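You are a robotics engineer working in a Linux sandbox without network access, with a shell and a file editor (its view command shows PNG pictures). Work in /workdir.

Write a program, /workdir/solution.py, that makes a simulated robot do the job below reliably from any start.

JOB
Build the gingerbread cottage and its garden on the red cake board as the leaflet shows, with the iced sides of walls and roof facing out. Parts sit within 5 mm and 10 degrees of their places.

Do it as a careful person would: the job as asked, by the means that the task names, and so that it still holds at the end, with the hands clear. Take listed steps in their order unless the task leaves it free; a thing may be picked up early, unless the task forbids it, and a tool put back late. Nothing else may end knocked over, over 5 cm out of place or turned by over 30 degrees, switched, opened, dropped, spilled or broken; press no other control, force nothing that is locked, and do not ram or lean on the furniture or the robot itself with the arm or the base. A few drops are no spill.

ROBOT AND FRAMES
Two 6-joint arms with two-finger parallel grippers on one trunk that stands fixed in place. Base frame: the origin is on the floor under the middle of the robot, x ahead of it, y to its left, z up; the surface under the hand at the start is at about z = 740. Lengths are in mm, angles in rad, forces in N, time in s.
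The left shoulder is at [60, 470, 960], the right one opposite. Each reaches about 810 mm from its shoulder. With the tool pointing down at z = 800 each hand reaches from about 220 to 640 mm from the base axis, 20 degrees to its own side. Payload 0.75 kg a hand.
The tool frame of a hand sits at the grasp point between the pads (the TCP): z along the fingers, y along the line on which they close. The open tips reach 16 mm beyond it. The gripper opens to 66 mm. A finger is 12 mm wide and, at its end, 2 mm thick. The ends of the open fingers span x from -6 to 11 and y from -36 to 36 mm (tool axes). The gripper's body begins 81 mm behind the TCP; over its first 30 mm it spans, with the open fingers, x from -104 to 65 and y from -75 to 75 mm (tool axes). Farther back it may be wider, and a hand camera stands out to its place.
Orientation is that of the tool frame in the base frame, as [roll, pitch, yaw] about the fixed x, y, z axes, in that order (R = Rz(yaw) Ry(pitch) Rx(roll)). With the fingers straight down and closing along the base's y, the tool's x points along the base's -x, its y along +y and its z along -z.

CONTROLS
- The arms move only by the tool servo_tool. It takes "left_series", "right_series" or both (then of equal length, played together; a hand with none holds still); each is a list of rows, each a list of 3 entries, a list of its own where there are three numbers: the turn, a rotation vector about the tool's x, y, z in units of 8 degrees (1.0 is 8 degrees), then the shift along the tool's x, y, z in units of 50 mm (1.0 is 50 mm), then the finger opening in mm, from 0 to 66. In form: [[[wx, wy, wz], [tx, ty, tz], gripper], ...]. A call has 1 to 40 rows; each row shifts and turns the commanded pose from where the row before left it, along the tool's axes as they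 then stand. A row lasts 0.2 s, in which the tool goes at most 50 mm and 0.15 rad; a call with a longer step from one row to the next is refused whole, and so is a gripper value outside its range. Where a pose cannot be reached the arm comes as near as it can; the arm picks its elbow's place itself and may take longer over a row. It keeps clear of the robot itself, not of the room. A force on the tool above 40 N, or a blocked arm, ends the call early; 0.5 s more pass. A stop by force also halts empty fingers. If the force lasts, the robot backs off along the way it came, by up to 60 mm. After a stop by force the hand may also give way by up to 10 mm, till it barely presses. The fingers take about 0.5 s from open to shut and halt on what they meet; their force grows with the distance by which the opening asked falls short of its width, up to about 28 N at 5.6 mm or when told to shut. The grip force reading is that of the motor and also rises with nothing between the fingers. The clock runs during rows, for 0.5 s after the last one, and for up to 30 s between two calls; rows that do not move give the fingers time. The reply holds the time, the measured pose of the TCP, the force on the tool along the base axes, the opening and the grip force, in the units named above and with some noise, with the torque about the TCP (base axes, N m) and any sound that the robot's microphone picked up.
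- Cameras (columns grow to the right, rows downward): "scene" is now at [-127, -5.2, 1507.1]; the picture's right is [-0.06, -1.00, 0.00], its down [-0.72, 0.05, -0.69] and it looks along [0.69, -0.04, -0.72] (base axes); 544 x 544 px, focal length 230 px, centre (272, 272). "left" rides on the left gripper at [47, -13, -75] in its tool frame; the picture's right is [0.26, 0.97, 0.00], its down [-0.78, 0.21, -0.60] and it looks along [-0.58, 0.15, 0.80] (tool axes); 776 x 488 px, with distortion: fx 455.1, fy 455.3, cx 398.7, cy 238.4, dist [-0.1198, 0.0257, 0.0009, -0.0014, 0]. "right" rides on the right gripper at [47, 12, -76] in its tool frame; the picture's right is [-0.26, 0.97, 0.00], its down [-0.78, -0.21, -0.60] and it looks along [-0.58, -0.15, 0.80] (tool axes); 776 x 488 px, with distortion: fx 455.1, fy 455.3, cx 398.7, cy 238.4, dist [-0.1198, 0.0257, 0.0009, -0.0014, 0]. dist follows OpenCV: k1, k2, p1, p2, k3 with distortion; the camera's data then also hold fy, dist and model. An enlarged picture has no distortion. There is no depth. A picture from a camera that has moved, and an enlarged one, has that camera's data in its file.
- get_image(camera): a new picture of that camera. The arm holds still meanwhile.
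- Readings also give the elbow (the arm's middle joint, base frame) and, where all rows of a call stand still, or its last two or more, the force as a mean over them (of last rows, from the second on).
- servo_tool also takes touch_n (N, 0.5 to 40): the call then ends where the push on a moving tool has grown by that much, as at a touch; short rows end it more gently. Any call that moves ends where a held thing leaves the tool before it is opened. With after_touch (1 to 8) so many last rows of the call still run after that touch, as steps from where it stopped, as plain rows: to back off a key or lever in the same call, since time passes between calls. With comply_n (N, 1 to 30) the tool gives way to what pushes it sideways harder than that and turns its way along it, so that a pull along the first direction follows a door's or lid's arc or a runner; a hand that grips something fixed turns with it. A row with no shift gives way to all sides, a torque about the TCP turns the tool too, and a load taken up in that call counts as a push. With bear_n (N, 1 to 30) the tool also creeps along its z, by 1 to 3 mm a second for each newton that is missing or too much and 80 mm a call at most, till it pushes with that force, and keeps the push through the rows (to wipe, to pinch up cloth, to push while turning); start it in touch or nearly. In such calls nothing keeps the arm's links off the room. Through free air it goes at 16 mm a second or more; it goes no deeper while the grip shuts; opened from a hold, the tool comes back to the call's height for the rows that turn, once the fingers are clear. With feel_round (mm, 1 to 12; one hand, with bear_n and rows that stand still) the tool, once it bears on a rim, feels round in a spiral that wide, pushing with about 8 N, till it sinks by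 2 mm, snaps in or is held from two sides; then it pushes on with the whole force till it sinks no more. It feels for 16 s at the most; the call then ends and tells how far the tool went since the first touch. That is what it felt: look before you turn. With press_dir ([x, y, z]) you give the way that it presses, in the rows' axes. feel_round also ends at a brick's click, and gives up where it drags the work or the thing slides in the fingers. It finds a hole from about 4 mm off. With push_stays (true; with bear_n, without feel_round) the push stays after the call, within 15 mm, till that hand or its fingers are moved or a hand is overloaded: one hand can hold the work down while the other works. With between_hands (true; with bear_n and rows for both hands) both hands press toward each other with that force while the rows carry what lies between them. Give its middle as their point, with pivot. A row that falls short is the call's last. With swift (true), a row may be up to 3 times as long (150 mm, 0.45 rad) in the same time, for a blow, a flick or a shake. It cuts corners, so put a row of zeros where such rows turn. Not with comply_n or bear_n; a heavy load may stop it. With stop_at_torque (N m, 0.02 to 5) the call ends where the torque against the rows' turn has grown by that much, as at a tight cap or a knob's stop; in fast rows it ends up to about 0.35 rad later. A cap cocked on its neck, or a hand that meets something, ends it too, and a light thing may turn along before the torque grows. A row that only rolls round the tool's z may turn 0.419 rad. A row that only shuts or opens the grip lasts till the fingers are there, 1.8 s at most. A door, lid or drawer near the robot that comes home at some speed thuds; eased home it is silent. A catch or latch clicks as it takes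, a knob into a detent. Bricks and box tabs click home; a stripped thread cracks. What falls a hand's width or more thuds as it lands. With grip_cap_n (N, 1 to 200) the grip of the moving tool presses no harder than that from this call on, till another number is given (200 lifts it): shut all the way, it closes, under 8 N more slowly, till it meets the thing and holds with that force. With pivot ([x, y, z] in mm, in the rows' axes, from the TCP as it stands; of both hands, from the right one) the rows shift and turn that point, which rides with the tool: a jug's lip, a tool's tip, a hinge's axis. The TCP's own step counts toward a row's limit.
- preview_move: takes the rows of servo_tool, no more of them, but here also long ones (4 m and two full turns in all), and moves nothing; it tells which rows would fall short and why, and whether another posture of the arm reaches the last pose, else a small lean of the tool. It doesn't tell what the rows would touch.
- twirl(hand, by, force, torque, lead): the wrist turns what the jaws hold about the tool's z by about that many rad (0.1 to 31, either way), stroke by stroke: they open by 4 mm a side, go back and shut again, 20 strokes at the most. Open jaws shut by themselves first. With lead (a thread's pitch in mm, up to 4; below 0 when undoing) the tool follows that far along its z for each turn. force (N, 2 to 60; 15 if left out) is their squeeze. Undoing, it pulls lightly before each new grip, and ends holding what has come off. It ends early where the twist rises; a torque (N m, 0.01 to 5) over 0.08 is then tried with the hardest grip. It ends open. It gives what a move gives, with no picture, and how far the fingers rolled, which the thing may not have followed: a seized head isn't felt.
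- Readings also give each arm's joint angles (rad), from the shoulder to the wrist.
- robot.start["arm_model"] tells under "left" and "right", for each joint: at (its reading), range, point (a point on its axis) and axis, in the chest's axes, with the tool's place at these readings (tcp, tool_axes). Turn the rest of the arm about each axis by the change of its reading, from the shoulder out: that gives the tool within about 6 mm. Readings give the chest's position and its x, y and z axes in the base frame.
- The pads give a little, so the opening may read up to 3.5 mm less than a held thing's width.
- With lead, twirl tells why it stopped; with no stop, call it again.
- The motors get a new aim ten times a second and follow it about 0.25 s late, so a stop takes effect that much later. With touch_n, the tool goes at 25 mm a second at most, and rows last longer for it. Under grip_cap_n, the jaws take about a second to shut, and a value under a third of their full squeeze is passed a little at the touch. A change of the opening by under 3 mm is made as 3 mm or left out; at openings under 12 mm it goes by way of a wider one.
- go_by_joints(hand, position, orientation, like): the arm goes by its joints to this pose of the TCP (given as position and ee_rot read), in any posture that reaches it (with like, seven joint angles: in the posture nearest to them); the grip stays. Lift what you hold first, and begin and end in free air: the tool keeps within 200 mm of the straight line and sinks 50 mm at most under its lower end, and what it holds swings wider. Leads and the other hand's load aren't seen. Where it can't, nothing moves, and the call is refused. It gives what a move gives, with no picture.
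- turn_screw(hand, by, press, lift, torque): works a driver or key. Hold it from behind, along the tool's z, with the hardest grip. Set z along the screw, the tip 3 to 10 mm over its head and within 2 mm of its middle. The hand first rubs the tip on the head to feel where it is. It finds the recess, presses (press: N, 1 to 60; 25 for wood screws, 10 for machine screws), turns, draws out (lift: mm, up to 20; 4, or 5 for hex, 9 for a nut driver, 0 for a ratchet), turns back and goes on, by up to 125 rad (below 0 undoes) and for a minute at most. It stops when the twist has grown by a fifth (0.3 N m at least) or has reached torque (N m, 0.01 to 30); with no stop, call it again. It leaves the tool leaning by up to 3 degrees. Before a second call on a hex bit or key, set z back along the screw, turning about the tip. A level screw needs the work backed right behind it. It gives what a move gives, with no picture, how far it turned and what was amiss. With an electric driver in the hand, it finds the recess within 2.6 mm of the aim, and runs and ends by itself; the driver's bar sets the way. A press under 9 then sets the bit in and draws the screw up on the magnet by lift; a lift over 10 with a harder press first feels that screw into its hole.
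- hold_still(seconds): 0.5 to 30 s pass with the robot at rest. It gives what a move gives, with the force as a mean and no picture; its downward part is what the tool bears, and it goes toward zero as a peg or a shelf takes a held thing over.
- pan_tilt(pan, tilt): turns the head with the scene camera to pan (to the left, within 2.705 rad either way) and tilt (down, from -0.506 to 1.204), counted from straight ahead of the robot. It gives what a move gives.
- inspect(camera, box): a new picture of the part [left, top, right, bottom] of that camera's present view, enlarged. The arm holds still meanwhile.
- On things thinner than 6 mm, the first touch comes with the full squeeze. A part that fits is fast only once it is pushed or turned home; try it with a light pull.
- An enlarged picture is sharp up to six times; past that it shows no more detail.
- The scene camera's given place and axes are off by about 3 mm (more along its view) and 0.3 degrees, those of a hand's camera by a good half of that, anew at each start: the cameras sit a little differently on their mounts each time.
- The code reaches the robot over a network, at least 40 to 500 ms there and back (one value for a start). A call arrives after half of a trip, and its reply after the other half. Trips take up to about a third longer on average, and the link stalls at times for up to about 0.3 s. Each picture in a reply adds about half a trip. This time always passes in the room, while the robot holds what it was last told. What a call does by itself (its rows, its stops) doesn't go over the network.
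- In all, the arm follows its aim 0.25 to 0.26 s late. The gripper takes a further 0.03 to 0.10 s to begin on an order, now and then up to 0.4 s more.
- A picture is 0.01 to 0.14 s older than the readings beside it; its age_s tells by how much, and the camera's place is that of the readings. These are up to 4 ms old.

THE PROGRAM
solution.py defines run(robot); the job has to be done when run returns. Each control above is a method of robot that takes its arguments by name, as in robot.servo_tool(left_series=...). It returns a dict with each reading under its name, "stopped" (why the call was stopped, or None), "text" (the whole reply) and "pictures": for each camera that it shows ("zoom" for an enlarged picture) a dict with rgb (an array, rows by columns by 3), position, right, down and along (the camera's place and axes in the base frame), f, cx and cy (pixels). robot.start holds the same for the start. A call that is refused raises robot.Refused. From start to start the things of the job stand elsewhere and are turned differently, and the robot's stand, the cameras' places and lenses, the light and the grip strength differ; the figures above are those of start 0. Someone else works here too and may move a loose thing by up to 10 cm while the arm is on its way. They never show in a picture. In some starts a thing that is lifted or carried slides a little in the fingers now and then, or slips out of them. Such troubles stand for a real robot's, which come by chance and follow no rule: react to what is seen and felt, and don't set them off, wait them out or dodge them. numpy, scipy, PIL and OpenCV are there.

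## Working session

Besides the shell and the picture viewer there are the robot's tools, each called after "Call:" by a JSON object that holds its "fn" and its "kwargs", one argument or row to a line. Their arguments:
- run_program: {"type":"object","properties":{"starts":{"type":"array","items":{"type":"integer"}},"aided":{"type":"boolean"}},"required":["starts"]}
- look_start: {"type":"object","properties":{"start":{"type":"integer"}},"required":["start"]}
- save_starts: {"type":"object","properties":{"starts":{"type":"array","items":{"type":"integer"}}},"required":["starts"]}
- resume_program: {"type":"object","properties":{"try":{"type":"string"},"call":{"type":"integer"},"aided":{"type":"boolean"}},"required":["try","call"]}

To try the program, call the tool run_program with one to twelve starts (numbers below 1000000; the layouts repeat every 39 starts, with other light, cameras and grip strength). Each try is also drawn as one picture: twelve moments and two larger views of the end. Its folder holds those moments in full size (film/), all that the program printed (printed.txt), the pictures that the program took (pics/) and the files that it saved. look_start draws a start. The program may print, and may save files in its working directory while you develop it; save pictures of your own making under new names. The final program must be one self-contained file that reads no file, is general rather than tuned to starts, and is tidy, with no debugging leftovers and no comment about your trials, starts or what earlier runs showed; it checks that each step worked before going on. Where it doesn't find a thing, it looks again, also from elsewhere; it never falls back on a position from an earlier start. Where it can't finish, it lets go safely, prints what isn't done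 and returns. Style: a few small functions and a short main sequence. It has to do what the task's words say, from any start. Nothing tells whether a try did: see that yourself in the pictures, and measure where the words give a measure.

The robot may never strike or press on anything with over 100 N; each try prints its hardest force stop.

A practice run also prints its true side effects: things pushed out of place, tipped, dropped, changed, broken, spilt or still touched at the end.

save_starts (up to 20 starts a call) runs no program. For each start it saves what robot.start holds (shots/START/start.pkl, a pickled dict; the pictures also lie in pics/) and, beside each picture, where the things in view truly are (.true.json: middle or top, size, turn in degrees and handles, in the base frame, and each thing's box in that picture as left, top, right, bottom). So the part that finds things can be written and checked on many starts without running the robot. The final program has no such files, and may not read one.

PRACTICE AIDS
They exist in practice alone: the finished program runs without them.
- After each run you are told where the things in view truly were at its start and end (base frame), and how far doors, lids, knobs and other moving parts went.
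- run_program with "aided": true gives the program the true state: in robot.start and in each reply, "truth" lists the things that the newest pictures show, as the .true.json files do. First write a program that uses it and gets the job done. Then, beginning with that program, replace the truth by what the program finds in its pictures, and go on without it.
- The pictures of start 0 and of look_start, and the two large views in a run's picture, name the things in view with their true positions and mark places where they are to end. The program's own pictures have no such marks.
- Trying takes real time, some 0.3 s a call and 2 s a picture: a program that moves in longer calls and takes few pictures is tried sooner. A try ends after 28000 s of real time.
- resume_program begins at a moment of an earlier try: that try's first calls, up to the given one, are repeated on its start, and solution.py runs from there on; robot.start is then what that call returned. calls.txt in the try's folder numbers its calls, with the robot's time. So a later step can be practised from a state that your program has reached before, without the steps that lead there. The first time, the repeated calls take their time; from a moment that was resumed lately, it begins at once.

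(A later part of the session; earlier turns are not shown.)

```bash
cd /workdir && cat src/c_vision.py
```

```text
# ---------------------------------------------------------------- the model and its pictures

SURE, DOUBTFUL = 0.52, 0.33


class Body:
    """A thing in the model; local is its pose in its parent's frame."""

    def __init__(self, name, shape=None, parent=None, local=np.eye(4), sharp=True):
        self.name, self.shape, self.parent, self.local, self.sharp = name, shape, parent, local, sharp

    @property
    def pose(self):
        return self.parent.pose @ self.local if self.parent else self.local

    @property
    def centre(self):
        return apply(self.pose, self.shape.middle)

    def put(self, where, parent):
        self.parent, self.local = parent, inv(parent.pose) @ where if parent else where

    def rides_on(self, other):
        return self is other or (self.parent is not None and self.parent.rides_on(other))

    def twists(self):
        """The body's six freedoms in its own frame, as rows of (shift, turn)."""
        return np.diag([1, 1, 1] + [np.radians(1)] * 3)

    def nudge(self, step):
        self.local = self.local @ pose(Rotation.from_rotvec(np.radians(step[3:])).as_matrix(), step[:3])


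def tones(rgb):
    """Brightness and two hues, on a log scale so that their steps ignore the light."""
    mix = np.array([[1, 1, 1], [3, -3, 0], [0, 3, -3]], np.float32) / 3
    return cv2.GaussianBlur(cv2.transform(np.log(rgb + np.float32(25)), mix), (0, 0), 0.9)


def near_clipped(edges, face, near=5.0):
    """Cuts the faces' edges at a plane just ahead of the camera."""
    behind = edges[:, :, 2] < near
    cut = behind[:, 0] != behind[:, 1]
    a, b = edges[cut, 0], edges[cut, 1]
    crossings = a + (b - a) * ((near - a[:, 2]) / (b[:, 2] - a[:, 2]))[:, None]
    stubs = np.stack([np.where(behind[cut, :1], b, a), crossings], 1)
    whole = ~behind.any(1)
    return (np.concatenate([edges[whole], stubs, crossings.reshape(-1, 2, 3)]),
            np.concatenate([face[whole], face[cut], face[cut][::2]]))


def runs(starts, counts):
    """For ranges of integers: which range each member belongs to, and the members."""
    which = np.repeat(np.arange(len(counts)), counts)
    return which, np.arange(len(which)) + (starts - np.cumsum(counts) + counts)[which]


def rasterise(corners, face, planes, width, height):
    """The nearest face at each pixel, as nearness * 2 ** 16 + its number + 1."""
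    (u0, v0), (u1, v1) = corners.transpose(1, 2, 0)
    top, bottom = np.ceil(np.sort([v0, v1], 0) - 0.5).clip(0, height).astype(int)
    edge, row = runs(top, bottom - top)
    column = np.ceil(u0[edge] + (row + 0.5 - v0[edge]) * (u1 - u0)[edge] / (v1 - v0)[edge] - 0.5)
    crossings = np.sort((face[edge] * height + row) * (width + 1) + column.clip(0, width).astype(int))
    line, first = np.divmod(crossings[::2], width + 1)
    span, column = runs(first, crossings[1::2] - crossings[::2])
    face, row = np.divmod(line, height)
    a, b, c = planes[face].T * 1e9
    nearness = (a[span] * column + (a / 2 + b * (row + 0.5) + c)[span]).astype(int)
    keys = np.zeros(height * width, int)
    np.maximum.at(keys, (row * width)[span] + column, (nearness << 16) + (face + 1)[span])
    return keys.reshape(height, width)


class View:
    """A picture together with the body of the camera that took it."""

    def __init__(self, camera, picture):
        self.camera, self.rgb = camera, picture['rgb']
        self.focal, self.centre = picture['f'], np.array([picture['cx'], picture['cy']])
        self.size = np.array(self.rgb.shape[1::-1]) // 8 * 8
        self.rgb = self.rgb[:self.size[1], :self.size[0]]

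    def pixels(self, points):
        local = apply(inv(self.camera.pose), points)
        return local[..., :2] / local[..., 2:] * self.focal + self.centre

    def rays(self, pixels):
        """Directions to these pixels, one unit long along the camera's axis."""
        slopes = (np.asarray(pixels, float) - self.centre) / self.focal
        return np.concatenate([slopes, np.ones_like(slopes[..., :1])], -1) @ self.camera.pose[:3, :3].T

    def spots(self, pixels, depths):
        return self.camera.pose[:3, 3] + self.rays(pixels + 0.5) * depths[pixels[..., 1], pixels[..., 0], None]

    def may_show(self, body):
        corners = self.rays([(0, 0), (self.size[0], 0), self.size, (0, self.size[1])])
        walls = unit(np.cross(corners, np.roll(corners, -1, 0)))
        return (walls @ (body.centre - self.camera.pose[:3, 3])).min() > -body.shape.radius

    def render(self, bodies, scale):
        """The model as this camera sees it: depth keys, and each face's colour and owner."""
        seen_from = inv(self.camera.pose)
        edges, faces, planes, colours, owners = [], [], [], [[WOOD]], [-1]
        for number, body in enumerate(bodies):
            shape, world = body.shape, body.pose
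            local = seen_from @ world
            normals = shape.normals @ local[:3, :3].T
            offsets = (normals * apply(local, shape.anchors)).sum(1)
            front = (offsets < -1e-3)[shape.face]
            edges.append(apply(local, shape.edges[front]))
            faces.append(shape.face[front] + len(owners) - 1)
            planes.append(normals / np.minimum(offsets, -1e-3)[:, None])
            colours.append(shape.colours * (1 - p('shade', 0.3) * (shape.colour != DARK) * (1 - shape.normals @ world[2, :3]))[:, None])
            owners += [number] * len(normals)
        edges, faces = near_clipped(np.concatenate(edges), np.concatenate(faces))
        focal, (cx, cy) = self.focal / scale, self.centre / scale
        planes = np.concatenate(planes) @ np.array([[1, 0, -cx], [0, 1, -cy], [0, 0, focal]]) / focal
        keys = rasterise(edges[..., :2] / edges[..., 2:] * focal + (cx, cy), faces, planes, *self.size // scale)
        return keys, np.concatenate(colours).astype(np.float32), np.array(owners)

    def depths(self, bodies):
        """At each pixel, how far along the camera's axis the model or else the table lies."""
        falls = -self.rays(np.indices(self.size).T + 0.5)[..., 2].clip(max=-0.01)
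        return np.minimum(1e9 / (self.render(bodies, 1)[0] >> 16).clip(1), (self.camera.pose[2, 3] - TABLE) / falls)


def camera_pose(picture):
    return frame(picture['along'], np.array(picture['right']), picture['position'])


class Camera(Body):
    """Takes enlarged pictures of a ball of space."""

    def __init__(self, robot, name, parent, local):
        super().__init__(name, None, parent, local)
        self.robot, self.whole = robot, View(self, robot.start['pictures'][name])

    def box(self, centre, radius):
        depth = max(apply(inv(self.pose), centre)[2], 1)
        size, half = self.whole.size, max(radius * self.whole.focal / depth, 20)
        half = np.minimum(half * size / size[1], size / 2)
        middle = self.whole.pixels(centre).clip(half, size - half)
        return np.concatenate([middle - half, middle + half])

    def snap(self, centre, radius):
        reply = self.robot.inspect(camera=self.name, box=self.box(centre, radius).tolist())
        return View(self, reply['pictures']['zoom'])

    def foresee(self, centre, radius):
        """The view that snap would give, without its picture."""
        box = self.box(centre, radius)
        zoom = self.whole.size[0] / (box[2] - box[0])
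        cx, cy = (self.whole.centre - box[:2]) * zoom
        return View(self, {'rgb': self.whole.rgb, 'f': self.whole.focal * zoom, 'cx': cx, 'cy': cy})


class Outline:
    """Points on the model's visible edges in one view, to be matched with its picture."""

    def __init__(self, view, bodies, scale, most=260):
        bodies = [body for body in bodies if view.may_show(body)] or bodies
        keys, colours, owners = view.render(bodies, scale // 2)
        size = tuple(view.size // scale)
        drawn = cv2.resize(colours[keys & 0xFFFF], size, interpolation=cv2.INTER_AREA)
        self.drawn = tones(drawn)
        self.real = tones(cv2.resize(view.rgb, size, interpolation=cv2.INTER_AREA))
        nearest = cv2.dilate(keys.astype(float), np.ones((5, 5)))[::2, ::2].astype(int)
        slopes = np.stack(np.gradient(self.drawn, axis=(1, 0)), 2)
        owner = owners[nearest & 0xFFFF]
        on_edge = (slopes ** 2).sum((2, 3)) > 0.05 ** 2
        on_edge &= cv2.morphologyEx((keys & 0xFFFF).astype(np.uint16), cv2.MORPH_GRADIENT,
                                    np.ones((2, 2)))[1::2, 1::2] > 0
        on_edge &= np.array([body.sharp for body in bodies] + [False])[owner]
        on_edge[:4], on_edge[-4:], on_edge[:, :4], on_edge[:, -4:] = False, False, False, False
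        rows, columns = np.nonzero(on_edge)
        crowd = np.bincount(owner[rows, columns], minlength=1)[owner[rows, columns]]
        keep = RANDOM.random(len(rows)) * crowd < most * np.sqrt(crowd / most).clip(1)
        rows, columns = rows[keep], columns[keep]
        self.view, self.bodies, self.scale, self.owner = view, bodies, scale, owner[rows, columns]
        self.spots = np.column_stack([columns, rows]).astype(np.float32)
        self.slopes = slopes[rows, columns]
        self.normals = np.linalg.eigh(self.slopes @ self.slopes.swapaxes(1, 2))[1][..., 1]
        self.depths = 1e9 / (nearest[rows, columns] >> 16)

    def flow(self, free):
        """How far each point moves in the picture for one sigma of each freedom."""
        camera = self.view.camera.pose
        rays = self.view.rays((self.spots + 0.5) * self.scale)
        points, slopes = camera[:3, 3] + rays * self.depths[:, None], rays @ camera[:3, :2]
        columns = []
        for node, sigma in free.items():
            rides = np.array([body.rides_on(node) for body in self.bodies], float)[self.owner]
            rides -= self.view.camera.rides_on(node)
            twists, at = node.twists() * np.array(sigma)[:, None], node.pose
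            motion = twists[:, :3] + np.cross(twists[:, 3:], apply(inv(at), points)[:, None])
            motion = motion @ (at[:3, :3].T @ camera[:3, :3]) * (rides / self.depths)[:, None, None]
            columns.append(motion[..., :2] - motion[..., 2:] * slopes[:, None])
        return np.concatenate(columns, 1) * self.view.focal / self.scale

    def rates(self, free):
        """The part of the flow that goes across the edges."""
        return np.einsum('nkd,nd->nk', self.flow(free), self.normals)

    def profiles(self, image, reach):
        line = self.spots[:, None] + np.arange(-reach, reach + 1, dtype=np.float32)[:, None] * self.normals[:, None]
        return np.diff(cv2.remap(image, line, None, cv2.INTER_LINEAR, borderMode=cv2.BORDER_REPLICATE), axis=1)

    def likeness(self, reach):
        """For each point and each shift across its edge, the match from -1 to 1."""
        if not len(self.spots):
            return np.zeros((0, 2 * reach + 1))
        drawn = self.profiles(self.drawn, 3) * np.hanning(8)[1:-1, None]
        real = np.lib.stride_tricks.sliding_window_view(self.profiles(self.real, reach + 3), 6, 1)
        real = real * np.hanning(8)[1:-1]
        return (2 * np.einsum('nkc,nsck->ns', drawn, real)
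                / ((drawn ** 2).sum((1, 2))[:, None] + (real ** 2).sum((2, 3)) + 0.002))

    def scorer(self, flow):
        """A function that rates many trial steps by the edges that they bring into line."""
        flow = flow.astype(np.float32)
        moving = np.nonzero(abs(flow).max((1, 2)) > 0.02)[0]
        use = moving[::len(moving) // 250 + 1]
        real = np.stack(np.gradient(self.real, axis=(1, 0)), 2).reshape(*self.real.shape[:2], 6)
        real, drawn = np.pad(real, ((1, 1), (1, 1), (0, 0))), self.slopes[use].reshape(-1, 6)
        limit, power = np.array(real.shape[1::-1]) - 1, (drawn ** 2).sum(1) + 0.001

        def score(steps):
            spots = self.spots[use] + np.tensordot(steps.astype(np.float32), flow[use], (1, 1)) + 1.5
            spots = spots.clip(0, limit).astype(int)
            found = real.reshape(-1, 6).take(spots[..., 1] * real.shape[1] + spots[..., 0], 0)
            match = 2 * np.einsum('knc,nc->kn', found, drawn) / (np.einsum('knc,knc->kn', found, found) + power)
            return (match.clip(0) ** 2).sum(1) * len(moving) / max(len(use), 1)
        return score


def rough_step(outlines, free, offset):
    """Searches the freedoms of each body in turn, widely at first and then round the best trials."""
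    step = np.zeros(len(offset))
    flows = [outline.flow(free) for outline in outlines]
    for k in range(len(free)):
        own, scorers = slice(6 * k, 6 * k + 6), []
        for outline, flow in zip(outlines, flows):
            scorers.append(outline.scorer(flow[:, own]))
        best = np.zeros((1, 6))
        for width, count in ((1.2, 700), (0.4, 250), (0.2, 200), (0.1, 150), (0.05, 100)):
            trials = best[np.arange(count) % len(best)]
            trials = np.vstack([best, trials + width * RANDOM.normal(size=(count, 6))])
            merit = sum(score(trials) for score in scorers) - 0.5 * ((trials + offset[own]) ** 2).sum(1)
            best = trials[np.argsort(-merit)[:count // 30]]
        step[own] = best[0]
        for outline, flow in zip(outlines, flows):
            outline.spots = outline.spots + np.tensordot(flow[:, own], best[0], (1, 0)).astype(np.float32)
    return step


def fine_step(outlines, free, offset, reach):
    """Robust least squares on the edges' shifts. Gives the step and each point's match."""
    rates = np.concatenate([o.rates(free) for o in outlines])
    curves = np.concatenate([o.likeness(reach) for o in outlines])
    slack = np.concatenate([0.6 * o.view.focal / o.scale / o.depths for o in outlines])
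    shifts, rows, step = np.arange(-reach, reach + 1), np.arange(len(rates)), np.zeros(len(offset))
    for window in np.hypot.outer(np.geomspace(reach / 1.5, 0.7, 7), slack):
        expected = rates @ step
        peak = (curves - 0.15 * ((shifts[:, None] - expected) / (window + 1)).T ** 2)[:, 1:-1].argmax(1) + 1
        before, match, after = (curves[rows, peak + d] for d in (-1, 0, 1))
        found = shifts[peak] + ((after - before) / (2 * (2 * match - before - after).clip(0.02))).clip(-1, 1)
        match = match * np.exp(-0.5 * ((found - expected) / (1.3 * window)) ** 2)
        weights = (match - 0.3).clip(0) / (1 + slack ** 2 / 2)
        information = rates.T * weights @ rates + np.eye(len(step))
        step = np.linalg.solve(information, rates.T @ (weights * found) - offset)
    return step, match


class Fit:
    """Moves the free bodies, each within its six sigmas, till the model matches the views."""

    def __init__(self, views, bodies, sought, steady={}, rough=(8, 4)):
        self.views, self.free = views, sought | steady
        self.sigmas = np.concatenate(list(self.free.values()))
        self.offset = np.zeros(len(self.sigmas))
        for scale in rough:
            self.advance(rough_step([Outline(v, bodies, scale) for v in views], sought, self.offset))
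        for scale, reach in ((4, 5), (2, 5), (2, 3)):
            outlines = [Outline(v, bodies, scale) for v in views]
            step, self.matches = fine_step(outlines, self.free, self.offset, reach)
            self.advance(step)
        self.matched, self.state = self.matches > 0.55, snapshot(self.free)
        self.owners = np.concatenate([np.array(o.bodies)[o.owner] for o in outlines])
        self.sources = np.concatenate([[o.view] * len(o.owner) for o in outlines])

    def advance(self, step):
        self.offset += step
        for node, part in zip(self.free, (step * self.sigmas).reshape(-1, 6)):
            node.nudge(part)

    def support(self, body):
        """The share of a body's visible edges that the pictures bear out."""
        own = self.owners == body
        return self.matched[own].sum() / (own.sum() + 10)

    def evidence(self, body):
        return (self.matches[self.owners == body] - 0.5).sum()

    def agreement(self, *views):
        own = np.any([self.sources == view for view in views], 0)
        return (self.matched[own].sum() + 30) / (own.sum() + 50)

    def trust(self, body):
        return min([self.support(body)] + [self.agreement(view) for view in self.views])


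def snapshot(nodes):
    return {node: dict(vars(node)) for node in nodes}


def restore(state):
    for node, values in state.items():
        vars(node).update(values)
        node.nudge(np.zeros(6))


def careful_fit(views, bodies, sought, subject, steady={}):
    """Fits, and searches again more widely as long as the pictures don't bear the result out."""
    start, fits = snapshot(sought | steady), []
    for width in (1, 2, 3, 4):
        restore(start)
        fits.append(Fit(views, bodies, {node: width * np.array(sigma) for node, sigma in sought.items()}, steady))
        if fits[-1].trust(subject) > SURE:
            break
    best = max(fits, key=lambda fit: fit.trust(subject) + fit.agreement(*views) + 0.12 * (fit is fits[0]))
    restore(best.state)
    return best


def colour_map(view, bodies, colour):
    """For each pixel, from -1 to 1, how much better this colour explains it than the model or another colour does."""
    keys, colours, _ = view.render(bodies, 1)
    real, light = tones(view.rgb), view.rgb.mean(2, np.float32, keepdims=True)

    def misfit(paint):
        paint = np.float32(paint)
        return (real - tones(paint * light / paint.mean(-1, keepdims=True)))[..., 1:]

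    rivals = {WHITE, WOOD, PINK, PURPLE, YELLOW, RED} - {colour, RED if colour == CHERRY else colour}
    drawn, own, *others = [misfit(paint) for paint in (colours[keys & 0xFFFF], colour, *rivals)]
    own, *others = norm(np.array([own, drawn, *others]) - np.median(drawn, (0, 1)), axis=3)
    return ((np.min(others, 0) - own) / 0.06).clip(-1, 1)


def patches(image):
    """The pixels of each patch in a colour map, the largest patch first."""
    mask = cv2.morphologyEx(np.uint8(image > 0.3), cv2.MORPH_OPEN, np.ones((3, 3)))
    count, labels = cv2.connectedComponents(cv2.dilate(mask, np.ones((3, 3))))
    return sorted((np.argwhere(labels == k)[:, ::-1] for k in range(1, count)), key=len, reverse=True)


class Silhouette:
    """Rates poses of a shape's heart by how much of its main colour and of white it covers in the views."""

    def __init__(self, views, bodies, shape):
        points, face = shape.skin
        self.views, self.points, self.normals = views, points - shape.heart, shape.normals[face]
        self.scatter = 8 + shape.radius / 2
        self.white = (shape.colours[face] == WHITE).all(1).astype(int)
        self.maps = [np.stack([colour_map(view, bodies, colour) for colour in (shape.colour, WHITE)]) for view in views]
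        self.depths = [view.depths(bodies) for view in views]

    def cover(self, poses, rigour=1):
        """The rigour tells how much other colours count against a pose."""
        total = 0
        for view, maps, depths in zip(self.views, self.maps, self.depths):
            local = inv(view.camera.pose) @ poses
            points = apply(local, self.points)
            pixels = (points[..., :2] / points[..., 2:] * view.focal + view.centre).clip(0, view.size - 1).astype(int)
            columns, rows = np.moveaxis(pixels, 2, 0)
            facing = (-unit(local[:, None, :3, 3]) @ local[:, :3, :3] @ self.normals.T)[:, 0].clip(0)
            seen = points[..., 2] < depths[rows, columns] + 2
            total += (facing * seen * maps[self.white, rows, columns].clip(-rigour)).mean(1)
        return total

    def guesses(self, spot, count=160):
        """Poses near a spot that cover the colours well, the best first."""
        poses = pose(Rotation.random(20 * count, RANDOM).as_matrix(), spot + RANDOM.normal(size=(20 * count, 3)) * self.scatter)
        poses = poses[np.argsort(-self.cover(poses, 0))[:count]]
        for rigour, reach in ((0.1, 1), (0.4, 0.6), (0.7, 0.3)):
            merits = self.cover(poses, rigour)
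            for width in np.geomspace(reach, reach / 4, 50):
                steps = RANDOM.normal(size=(2, count, 3)) * width * RANDOM.random((2, count, 1))
                trials = poses @ pose(Rotation.from_rotvec(steps[0]).as_matrix(), 12 * steps[1])
                trials[merits < 0.5 * merits.max(), :3, 3] = poses[merits.argmax(), :3, 3]
                rivals = self.cover(trials, rigour)
                poses[rivals > merits], merits = trials[rivals > merits], np.maximum(merits, rivals)
        return poses[np.argsort(-merits)[:(merits > 0.75 * merits.max()).sum() + 1]]
```

```bash
cd /workdir && cat src/d_hand.py src/e_plan.py
```

```text
# ---------------------------------------------------------------- hands

LOWEST = np.array([-2.9, -1.7, 0.52, -2.9, 0.25, -2.9])
HIGHEST = np.array([2.9, 1.18, 2.95, 2.9, 2.08, 2.9])
AT_EASE = np.array([0.3, 0.15, 0.45, 0.3, 0.45, 0.3])
SCATTER = np.array([1.6, 2.5, 3.5, 2, 2.5, 2.3]) / 1000
BIAS_SIGMA = np.array([0.5, 0.6, 0.6, 1.2, 1.2, 1.2])
PAD = np.array([3, 0, 12])
GRIP_FORCE, SHARED_GRIP_FORCE, WIDE_OPEN = 18, 13, 66


def pose_reading(reply, side):
    return pose(Rotation.from_euler('xyz', reply[side + '_ee_rot']).as_matrix(), reply[side + '_position'])


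def joint_readings(reply, side):
    """An arm's joint angles, refined by the steadier reading of its tool's position."""
    joints = np.delete(reply[side + '_joint angles'], 2)
    here, *beside = tool_pose(side, joints + np.eye(7, 6, -1) / 1000)[:, :3, 3]
    return joints + np.linalg.pinv((beside - here).T) @ (reply[side + '_position'] - here) / 1000


class Hand(Body):
    """An arm's tool. Its true joint angles are the readings plus a bias that is found by sight."""

    def __init__(self, robot, side):
        super().__init__(side, palm_shape(side), sharp=False)
        self.robot, self.side, self.other = robot, side, None
        self.load, self.hold = None, None
        self.bias, self.doubt = np.zeros(6), 3.0
        self.fingers = [Body('finger', shape, self, sharp=not root)
                        for sign in (1, -1) for root, shape in enumerate(finger_shapes(sign))]
        self.limbs = [Body('limb', Shape(box(-25, x, -25, 25, -20, 320, DARK), 12), sharp=False) for x in (80, 25)]
        self.pinch = Body('pinch', None, self, shift(*PAD))
        mount = inv(pose_reading(robot.start, side)) @ camera_pose(robot.start['pictures'][side])
        self.camera = Camera(robot, side, self, mount)
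        self.read(robot.start)
        self.aim, self.lead, self.jaws = self.joints, np.zeros(6), WIDE_OPEN

    def read(self, reply):
        self.joints, self.opening = joint_readings(reply, self.side), reply[self.side + '_opening']
        self.show(self.angles, self.opening)

    @property
    def angles(self):
        return self.joints + self.bias

    def show(self, angles, opening):
        """Sets the model of the arm to these true angles and this opening."""
        self.limbs[0].local, self.limbs[1].local, self.local = links(self.side, angles)
        for finger, sign in zip(self.fingers, (1, 1, -1, -1)):
            finger.local = shift(y=sign * opening / 2)

    def level_load(self):
        """A flat part can only slide and swivel between the pads."""
        x, _, z, at = self.pinch.local[:3].T * (1, 0, 1)
        self.pinch.local = frame(z, x, at)

    def pieces(self):
        return [self] + self.fingers + self.limbs

    def twists(self):
        steps = inv(self.local) @ tool_pose(self.side, self.angles + np.eye(6) * np.radians(0.01))
        return 100 * np.hstack([steps[:, :3, 3], rotation_vector(steps)])

    def nudge(self, step):
        self.bias = self.bias + np.radians(step)
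        self.show(self.angles, self.opening)

    @cached_property
    def feelers(self):
        """Points on the shut gripper, densest at its tips, and the side to which each opens."""
        finger = np.vstack([body.shape.cloud for body in self.fingers[:2]])
        finger = np.vstack([thinned(finger[finger[:, 2] > -12], 4), thinned(finger[finger[:, 2] <= -12], 10)])
        groups = [finger, finger * (1, -1, 1), thinned(self.shape.cloud, 18), thinned(self.shape.edges[:, 0], 8)]
        points, sides = np.vstack(groups), np.repeat([Y, -Y, 0 * Y, 0 * Y], [len(group) for group in groups], 0)
        order = np.argsort(-points[:, 2])
        return points[order], sides[order]

    def hull(self, tools, openings, share=slice(None)):
        """The gripper's points at these tool poses, from the tips back, and the margin that each has to keep."""
        points, sides = self.feelers[0][share], self.feelers[1][share]
        return apply(tools, points + np.multiply.outer(openings, sides) / 2), 0.08 * norm(points - PAD, axis=1)

    def angles_for(self, tools):
        angles = joints_for(self.side, tools)
        if np.isnan(angles).any():
            raise Setback(f'too far for the {self.side} arm')
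        return angles

    def strain(self, tools):
        """How hard each tool pose is on the joints; infinite where the arm can't take it."""
        joints = joints_for(self.side, tools) - self.bias
        slack = np.minimum(joints - LOWEST, HIGHEST - joints) / AT_EASE
        return np.where((slack > 0).all(-1), ((1 - slack).clip(0) ** 2).sum(-1), np.inf)

    def play(self, aims):
        """Commands these joint angles, one a row."""
        poses = tool_pose(self.side, np.array([self.aim, *aims]))
        steps = inv(poses[:-1]) @ poses[1:]
        rows = [[spin.tolist(), move.tolist(), float(self.jaws)]
                for spin, move in zip(rotation_vector(steps) / np.radians(8), steps[:, :3, 3] / 50)]
        self.aim, force = aims[-1], GRIP_FORCE if self.jaws or self.other.jaws else SHARED_GRIP_FORCE
        for first in range(0, len(rows), 40):
            reply = self.robot.servo_tool(**{self.side + '_series': rows[first:first + 40]}, grip_cap_n=force)
            self.read(reply)
            self.other.read(reply)
            if reply['stopped'] or 'out of reach' in reply['text']:
                self.aim, self.lead = self.joints, np.zeros(6)
                raise Setback(reply['stopped']) if reply['stopped'] else Shortfall(f'the {self.side} arm fell short')

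    @property
    def sag(self):
        """How far the aim is ahead of the joints, beyond their friction."""
        return self.aim - self.joints - self.lead

    def unwind(self, sag):
        """Stops pressing: takes the aim back to the sag that the arm had in free air."""
        self.play(np.linspace(self.aim, self.joints + self.lead + sag, 4)[1:])

    def follow(self, path, pace):
        """Goes along true joint angles at pace mm a row. Each joint's aim leads it by the play of its friction."""
        aims = [self.aim]
        for step in np.diff([self.angles, *path], axis=0):
            reach = norm((apply(tool_pose(self.side, aims[-1]), -HAND * Z) - SHOULDER[self.side])[:2])
            lead = np.array([4.2, max(0.026 * reach, 8), 5.8, 2, 1, 5]) / 1000
            lead = (self.lead * (step != 0) + 10 * step).clip(-lead, lead)
            aims.append(aims[-1] + step + lead - self.lead)
            self.lead = lead
        poses = tool_pose(self.side, np.array(aims))
        distances, degrees = gap(poses[:-1], poses[1:])
        progress = np.cumsum([0, *np.maximum(distances, 6 * degrees) / pace])
        self.doubt = max(self.doubt, min(self.doubt + progress[-1] * pace / 250, 1))
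        count = int(progress[-1] + min(progress[-1], 3)) + 1
        speeds = np.minimum(np.minimum(np.arange(count) + 1, count - np.arange(count)), 3)
        rows = np.cumsum([*speeds, 0]) / speeds.sum() * progress[-1]
        self.play(np.column_stack([np.interp(rows, progress, joint) for joint in np.transpose(aims)]))

    def steer(self, target, pace=10):
        """Goes straight to a true tool pose."""
        distance, degrees = gap(self.pose, target)
        path = self.angles_for(straight(self.pose, target, int(distance / 8 + degrees / 2) + 2))
        if abs(np.diff(path, axis=0)).max() > 0.5:
            raise Setback(f'the {self.side} arm has no straight way')
        self.follow(path[1:], pace)

    def home_in(self, target, points=PAD[None], lax=0 * Z):
        """Brings these points of the tool exactly to a pose, less so along the lax direction.

        The last millimetres are made with as few joints as will do, since each adds its scatter.
        """
        if gap(self.pose, target)[0] > 6:
            self.steer(target)
        choices, before = np.array(list(itertools.product((0, 1), repeat=6))), np.inf
        for _ in range(4):
            tools = tool_pose(self.side, self.angles + np.eye(7, 6, -1) * SCATTER)
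            offsets = (apply(tools, points) - apply(target, points)) @ (np.eye(3) - 0.7 * np.outer(lax, lax))
            error, *beside = np.hstack([offsets.reshape(7, -1) / len(points) ** 0.5, 30 * rotation_vector(inv(target) @ tools)])
            rates = (beside - error) * choices[..., None]
            steps = -np.linalg.solve(rates @ rates.swapaxes(1, 2) + 0.003 * np.eye(6), (rates @ error)[..., None])
            left = ((error + (steps * rates).sum(1)) ** 2).sum(1) + (rates ** 2).sum((1, 2))
            if left.min() > left[0] - 0.25 or left[0] > max(0.6 * before, 9):
                break
            before = left[0]
            self.follow([self.angles + steps[left.argmin(), :, 0] * SCATTER], 12)

    def grip(self, opening):
        """Opens or shuts the fingers. A hand that already holds the part eases its grip first."""
        if opening != self.jaws:
            self.jaws = opening
            if not opening and self.other.load:
                self.other.play([self.other.aim] * 2)
            self.play([self.aim] * (2 if opening else 6))


# ---------------------------------------------------------------- parts and their grasps

Hold = namedtuple('Hold', 'hand tool width opening')
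Plan = namedtuple('Plan', 'cost hold meeting taker', defaults=(None, None, None))
STANDOFF, LIFT, HOVER = 55, 45, 30
DETOUR = 3


class Grasps(namedtuple('Grasps', 'tools widths openings flaws')):
    """Tool poses in a part's frame, with the part's width there, the opening to come with, and a cost."""

    def hold(self, hand, k):
        return Hold(hand, self.tools[k], self.widths[k], self.openings[k])

    def plan(self, hand, costs):
        return Plan(costs.min(), self.hold(hand, costs.argmin()))


def alike_grasps(tools, width, gape, flaws):
    return Grasps(tools, *np.broadcast_arrays(width, width + gape, flaws + np.zeros(len(tools))))


def joined(*grasps):
    return Grasps(*map(np.concatenate, zip(*grasps)))


def pinches(shape, spots, closing, width, flaws=0.0, rolls=(0,), gape=16):
    """Pinches at these spots of a part, from all sides."""
    leans = turn(closing, np.arange(0, 360, 15))[:, None] @ frame(-Z, np.cross(Z, closing)) @ turn(Z, rolls)
    leans = leans.reshape(-1, 4, 4) @ shift(*-PAD)
    tools = np.concatenate([shift(*spot) @ leans for spot in spots])
    flaws = np.repeat(flaws + norm(np.array(spots) - shape.middle, axis=1) / 80, len(leans))
    x, y, z = abs(apply(inv(tools), thinned(shape.cloud, 4)) - PAD + 90 * Z).transpose(2, 0, 1)
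    between = (x < 38 - z / 3) & (z < 96)
    fits = np.where(between, (z > 62) & (y < width / 2 + 1.2), z > 26).all(1)
    return alike_grasps(tools[fits], width, gape, flaws[fits])


def edge_pinches(x, heights, width, gape):
    """Pinches across the edges of a cookie, for when it lies flat."""
    tools = [turn(Z, side) @ shift(across, 2.3 - 5 * np.sin(np.radians(abs(lean))), z) @ turn(X, lean)
             @ frame(Y, up * Z) @ shift(-PAD[0], 0, -16)
             for side, across, z, lean, up in itertools.product((0, 180), {x, -x}, heights, range(-30, 31, 15), (1, -1))]
    return alike_grasps(np.array(tools), width, gape, 5)


def cookie_grasps(shape, *edges):
    spots, inset = insets([loop[:, ::2] for loop in shape.faces[0][0]], 1)
    rings = [thinned(spots[abs(inset - depth) < 0.6], 3 + shape.radius / 5) for depth in (5, 9, 14, 20)]
    return joined(edge_pinches(*edges), *[pinches(shape, np.insert(ring, 1, 0, 1), Y, 6, flaw, rolls=(0, 180))
                                          for ring, flaw in zip(rings, (1.2, 0.5, 0.15, 0)) if len(ring)])


def chimney_grasps(shape):
    spots = np.array([(0, 0, 20), (0, 0, 25), (6, 0, 24), (-6, 0, 24)])
    return joined(pinches(shape, spots, Y, 25), pinches(shape, spots[:, [1, 0, 2]], X, 31))


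def lollipop_grasps(shape):
    ball = [pinches(shape, [52.5 * Z], unit(Y + slant * Z), 21, abs(slant), gape=gape)
            for slant, gape in ((0, 16), (0, 7), (0.4, 12), (-0.4, 12))]
    return joined(*ball, pinches(shape, [24 * Z, 33 * Z], Y, 5, 0.5, gape=11))


def gumdrop_grasps(shape):
    spots, flaws = np.outer([5, 9, 11.5, 14], Z), np.array([0.4, 0, 0.1, 0.6])
    end_on = shift(z=10) @ frame(X, Y) @ turn(Z, [0, 180]) @ shift(*-PAD)
    return joined(pinches(shape, spots, Y, 17.5, flaws), pinches(shape, spots, Y, 17.5, flaws + 0.6, gape=7),
                  alike_grasps(end_on, 20, 14, 1.5))


def handles(places, width):
    """Pinches from above on what stands at these places of a plate."""
    leans = turn(Y, [-20, -10, 0, 10, 20])[:, None] @ turn(Z, [0, 180])
    leans = shift(z=5) @ leans.reshape(-1, 4, 4) @ frame(-Z, X) @ shift(*-PAD)
    tools = np.concatenate([place @ leans for place in places])
    return alike_grasps(tools, width, 16, 10 * (1 + tools[:, 2, 2]))


class Site(Body):
    """Where a part can be put: the length, direction and play of the way in, and the parts that bear it there."""

    def __init__(self, plate, local, stroke, way_out=Z, play=1.3, bearers=()):
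        super().__init__('site', None, plate, local)
        self.stroke, self.way_out, self.play, self.bearers = stroke, way_out, play, bearers

    def seat(self, height=0):
        """The part's pose at this height over its seat, which moves along with the bearers."""
        offsets = [body.centre - apply(body.site.pose, body.shape.middle) for body in self.bearers]
        return shift(*np.mean(offsets or [0 * Z], 0)) @ self.pose @ shift(*height * self.way_out)

    def exit(self):
        """The straight move that takes a part from its seat to well over it."""
        return self.pose[:3, :3] @ self.way_out * (self.stroke + HOVER)


class Part(Body):
    """A part with its site, holders and bare resting poses in which to grasp it anew, and the turns that leave it alike."""

    def __init__(self, name, shape, grasps, site, stopovers=(), rests=(), alike=1, leeway=(1.5, 1.5, 1, 2, 2, 2)):
        super().__init__(name, shape)
        self.grasps, self.site, self.stopovers, self.rests, self.leeway = grasps, site, stopovers, rests, leeway
        self.turns, self.is_round = turn(Z, np.arange(alike) * 360 / alike), alike > 2


# ---------------------------------------------------------------- planning

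class Obstacles:
    def __init__(self, bodies):
        points = np.concatenate([apply(body.pose, body.shape.cloud) for body in bodies])
        self.tree = cKDTree(points, 32, balanced_tree=False)

    def room(self, points, margins, most=12):
        """The least room, up to the most that matters, that sets of points have beyond their margins."""
        distances = self.tree.query(points, eps=0.1, distance_upper_bound=most + np.max(margins))[0]
        return (np.minimum(distances, points[..., 2] - TABLE) - margins).min(-1).clip(max=most)


def crowding(room, least):
    return np.where(room > least, 1.5 * (1 - room / 12) ** 2, np.inf)


def access(hand, poses, grasps, way_out, obstacles, least):
    """For each pose of a part and each grasp, the cost of getting the fingers there and of taking the way out."""
    tools = shift(*3 * unit(way_out)) @ poses[:, None] @ grasps.tools
    costs = np.max([hand.strain(t) for t in (tools, tools @ shift(z=-STANDOFF), shift(*way_out) @ tools)], 0)
    rooms = np.full((2,) + costs.shape, 12.0)
    stations = [(0, tools, grasps.widths), (0, tools, grasps.openings),
                (1, tools @ shift(z=-25), grasps.openings), (1, shift(*20 * unit(way_out)) @ tools, grasps.widths)]
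    for share in (slice(0, 24), slice(24, None, 9), slice(25, None, 2)):
        for k, station, openings in stations:
            live = np.nonzero(np.isfinite(costs) & (rooms.min(0) > least))
            room = obstacles.room(*hand.hull(station[live], openings[live[1]], share))
            rooms[k][live] = np.minimum(rooms[k][live], room)
    return costs + crowding(rooms, least).mean(0) + grasps.flaws


def favoured(costs, count):
    """Draws indices, those with low costs most often."""
    odds = np.exp((costs.min() - costs) / 0.5)
    return RANDOM.choice(len(costs), count, p=odds / odds.sum())


def cheapest(plans):
    return min(plans, key=lambda plan: plan.cost)


def way_out(part):
    """The straight move that frees a part from where it is."""
    return part.site.exit() if norm((part.pose - part.site.pose)[:3, 3]) < part.site.stroke + 5 else LIFT * Z


class Planner:
    """Finds the holds by which a part gets to a site. Cookies may change hands on the way; sweets are too small."""

    def __init__(self, part, hands, obstacles, meeting, least):
        self.part, self.hands, self.obstacles, self.meeting, self.least = part, hands, obstacles, meeting, least
        self.at = cache(lambda site: self.starts(site.seat(), site.exit()))

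    def starts(self, where, way_out):
        """Each hand's grasps of the part in a pose, each from its best side and with the cost of holding it so."""
        grasps, turns = self.part.grasps, self.part.turns
        costs = {hand: access(hand, where @ turns, grasps, way_out, self.obstacles, self.least) for hand in self.hands}
        return {hand: grasps._replace(tools=turns[cost.argmin(0)] @ grasps.tools, flaws=cost.min(0))
                for hand, cost in costs.items()}

    def from_rest(self, starts, site):
        return self.best(site, [(hand, grasps, grasps.flaws + self.at(site)[hand].flaws) for hand, grasps in starts.items()])

    def from_hold(self, hand, site):
        """A plan from a hand's present hold. Where it has no hand-over, its tool is turned to suit the seat."""
        tool, width, turns = inv(self.part.pose) @ hand.pose, hand.hold.width, self.part.turns
        start = alike_grasps(tool[None], width, hand.hold.opening - width, 0)
        costs = access(hand, site.seat() @ turns, start, site.exit(), self.obstacles, self.least - 1.3)
        return self.best(site, [(hand, start._replace(tools=turns[costs.argmin()] @ start.tools), costs.min(0))])

    def onward(self, stop, site, stops):
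        """The cost from a stopover to a site, for sweets perhaps by way of one more."""
        def cost(here, there):
            return DETOUR + self.from_rest(self.at(here), there).cost

        return min([cost(stop, site)] + [cost(stop, via) + cost(via, site) for via in stops if self.part.is_round])

    def best(self, site, options):
        plans = [starts.plan(hand, direct) for hand, starts, direct in options]
        for count, (hand, starts, _) in itertools.product((1, 2), options):
            if cheapest(plans).cost > DETOUR * count + starts.flaws.min() + 1 and not self.part.is_round:
                plans.append(self.relay(hand, starts, site, count))
        return cheapest(plans)

    def relay(self, hand, starts, site, count, tries=2500):
        """The best of many random chains of holds with this many hand-overs."""
        grasps, hands, best = self.part.grasps, [hand, hand.other, hand][:count + 1], Plan(np.inf)
        stages = [starts] + [grasps] * (count - 1) + [self.at(site)[hands[-1]]]
        if not all(np.isfinite(stage.flaws).any() for stage in stages):
            return best
        for k, stage in enumerate(stages):
            picks = favoured(stage.flaws, tries)
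            stages[k] = Grasps(*(column[picks] for column in stage))
            stages[k].tools[:] = RANDOM.choice(self.part.turns if k else [np.eye(4)], tries) @ stages[k].tools
        meetings, strains = zip(*[self.meet(hands[k], inv(stages[k].tools) @ stages[k + 1].tools) for k in range(count)])
        costs = DETOUR * count + sum(strains) + sum(stage.flaws for stage in stages)
        for n in np.argsort(costs)[:700]:
            if costs[n] + 0.3 >= best.cost:
                break
            holds = [stage.hold(hand, n) for stage, hand in zip(stages, hands)]
            cost = costs[n] + sum(self.closeness(meetings[k][n], *holds[k:k + 2]) for k in range(count))
            best = cheapest([best, Plan(cost, holds[0], meetings[0][n], holds[1])])
        return best

    def meet(self, giver, offsets):
        """For each offset from the giving to the taking tool, an easy and low pose of the giver, and its cost."""
        places = self.meeting + RANDOM.uniform((-30, -60, 0), (40, 60, 120), (4000, 3)) + self.part.shape.radius * Z
        pool = pose(Rotation.random(len(places), RANDOM).as_matrix(), places)
        own = giver.strain(pool) + (pool[:, 2, 2] + 0.4).clip(0) + (places[:, 2] - places[:, 2].min()) / 150
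        choices = favoured(own, (len(offsets), 30))
        takers = pool[choices] @ offsets[:, None]
        strain = np.maximum(giver.other.strain(takers), giver.other.strain(takers @ shift(z=-STANDOFF)))
        strain += own[choices] + (takers[..., 2, 2] + 0.4).clip(0) + 3 * (offsets[:, None, 2, 2] - 0.2).clip(0)
        return pool[choices[np.arange(len(offsets)), strain.argmin(1)]], strain.min(1)

    def closeness(self, meeting, giver, taker):
        """The cost of two grippers' nearness to each other and to other things, as the one comes and the other goes."""
        where, backing = meeting @ inv(giver.tool), straight(shift(), shift(z=-STANDOFF), 3)
        given, margins = giver.hand.hull(meeting @ backing, (giver.width + giver.opening) / 2)
        taken, _ = taker.hand.hull(where @ taker.tool @ backing, (taker.width + taker.opening) / 2)
        room = self.obstacles.room(apply(where, self.part.shape.cloud[::5]), 12)
        for hold, still, moving in ((giver, given[0], taken), (taker, taken[0], given)):
            if room > 4:
                solid = np.vstack([still, apply(where @ hold.tool, hold.hand.shape.cloud)])
                distances, _ = cKDTree(solid, balanced_tree=False).query(moving, distance_upper_bound=30)
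                room = min(room, (distances - margins).min())
        is_clear = room > 4 and self.obstacles.room(np.stack([given[0], taken[0]]), margins + 15).min() > 0
        return crowding(room, 4) if is_clear else np.inf


def sweep(corners):
    """Closely spaced joint angles along a path through these corners."""
    levers = np.array([600, 600, 450, 250, 250, 150])
    return np.concatenate([np.linspace(a, b, int(norm((b - a) * levers) / 15) + 2)[1:]
                           for a, b in zip(corners, corners[1:])])


def route(hand, goal, obstacles):
    """A path to these true joint angles that keeps the gripper, the forearm and the load clear."""
    points, margins = hand.hull(np.eye(4), hand.opening)
    if hand.load:
        load = apply(inv(hand.pose) @ hand.load.pose, thinned(hand.load.shape.cloud, 7))
        points, margins = np.vstack([points, load]), np.append(margins, np.full(len(load), 2))
    bone = np.outer(np.linspace(0, FOREARM, 9), Z)
    margins = np.append(margins, np.full(len(bone), 30))

    def room(angles, among=obstacles):
        _, fore, tool = links(hand.side, angles)
        return among.room(np.vstack([apply(tool, points), apply(fore, bone)]), margins, 26)

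    def escape(angles):
        """Short steps away from the other hand, till there is room."""
        trials = joints_for(hand.side, pose(position=15 * unit(RANDOM.normal(size=(40, 3)))) @ tool_pose(hand.side, angles))
        best = max([angles, *trials[np.isfinite(trials).all(1)]], key=lambda trial: room(trial, other_hand))
        return [angles] + (escape(best) if min(room(best, other_hand) - 1, 20) > room(angles, other_hand) else [])

    start, at_start, at_goal = hand.angles, room(hand.angles), room(goal)
    other_hand = Obstacles(hand.other.pieces())
    ends = escape(start), escape(goal)
    for attempt in range(400):
        leaving, coming = ends if attempt % 2 == 0 or attempt < 60 else ([start], [goal])
        lifts = RANDOM.uniform(0, min(0.05 * attempt, 0.7), (2, 1)) * np.eye(6)[1]
        vias = [leaving[-1], coming[-1]] - lifts + RANDOM.normal(size=(2, 6)) * (attempt > 12) * RANDOM.uniform(0, 0.3)
        path = sweep([*leaving, *vias.clip(np.minimum(LOWEST, goal), np.maximum(HIGHEST, goal)), *coming[::-1]])
        steps = np.arange(len(path))
        need = np.minimum(at_start - 4 + 2 * steps, at_goal - 4 + 2 * steps[::-1]).clip(max=25 - attempt / 30)
        if all(room(path[k]) >= need[k] for k in RANDOM.permutation(steps)):
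            return path
    raise Setback(f'no free way for the {hand.side} arm')
```

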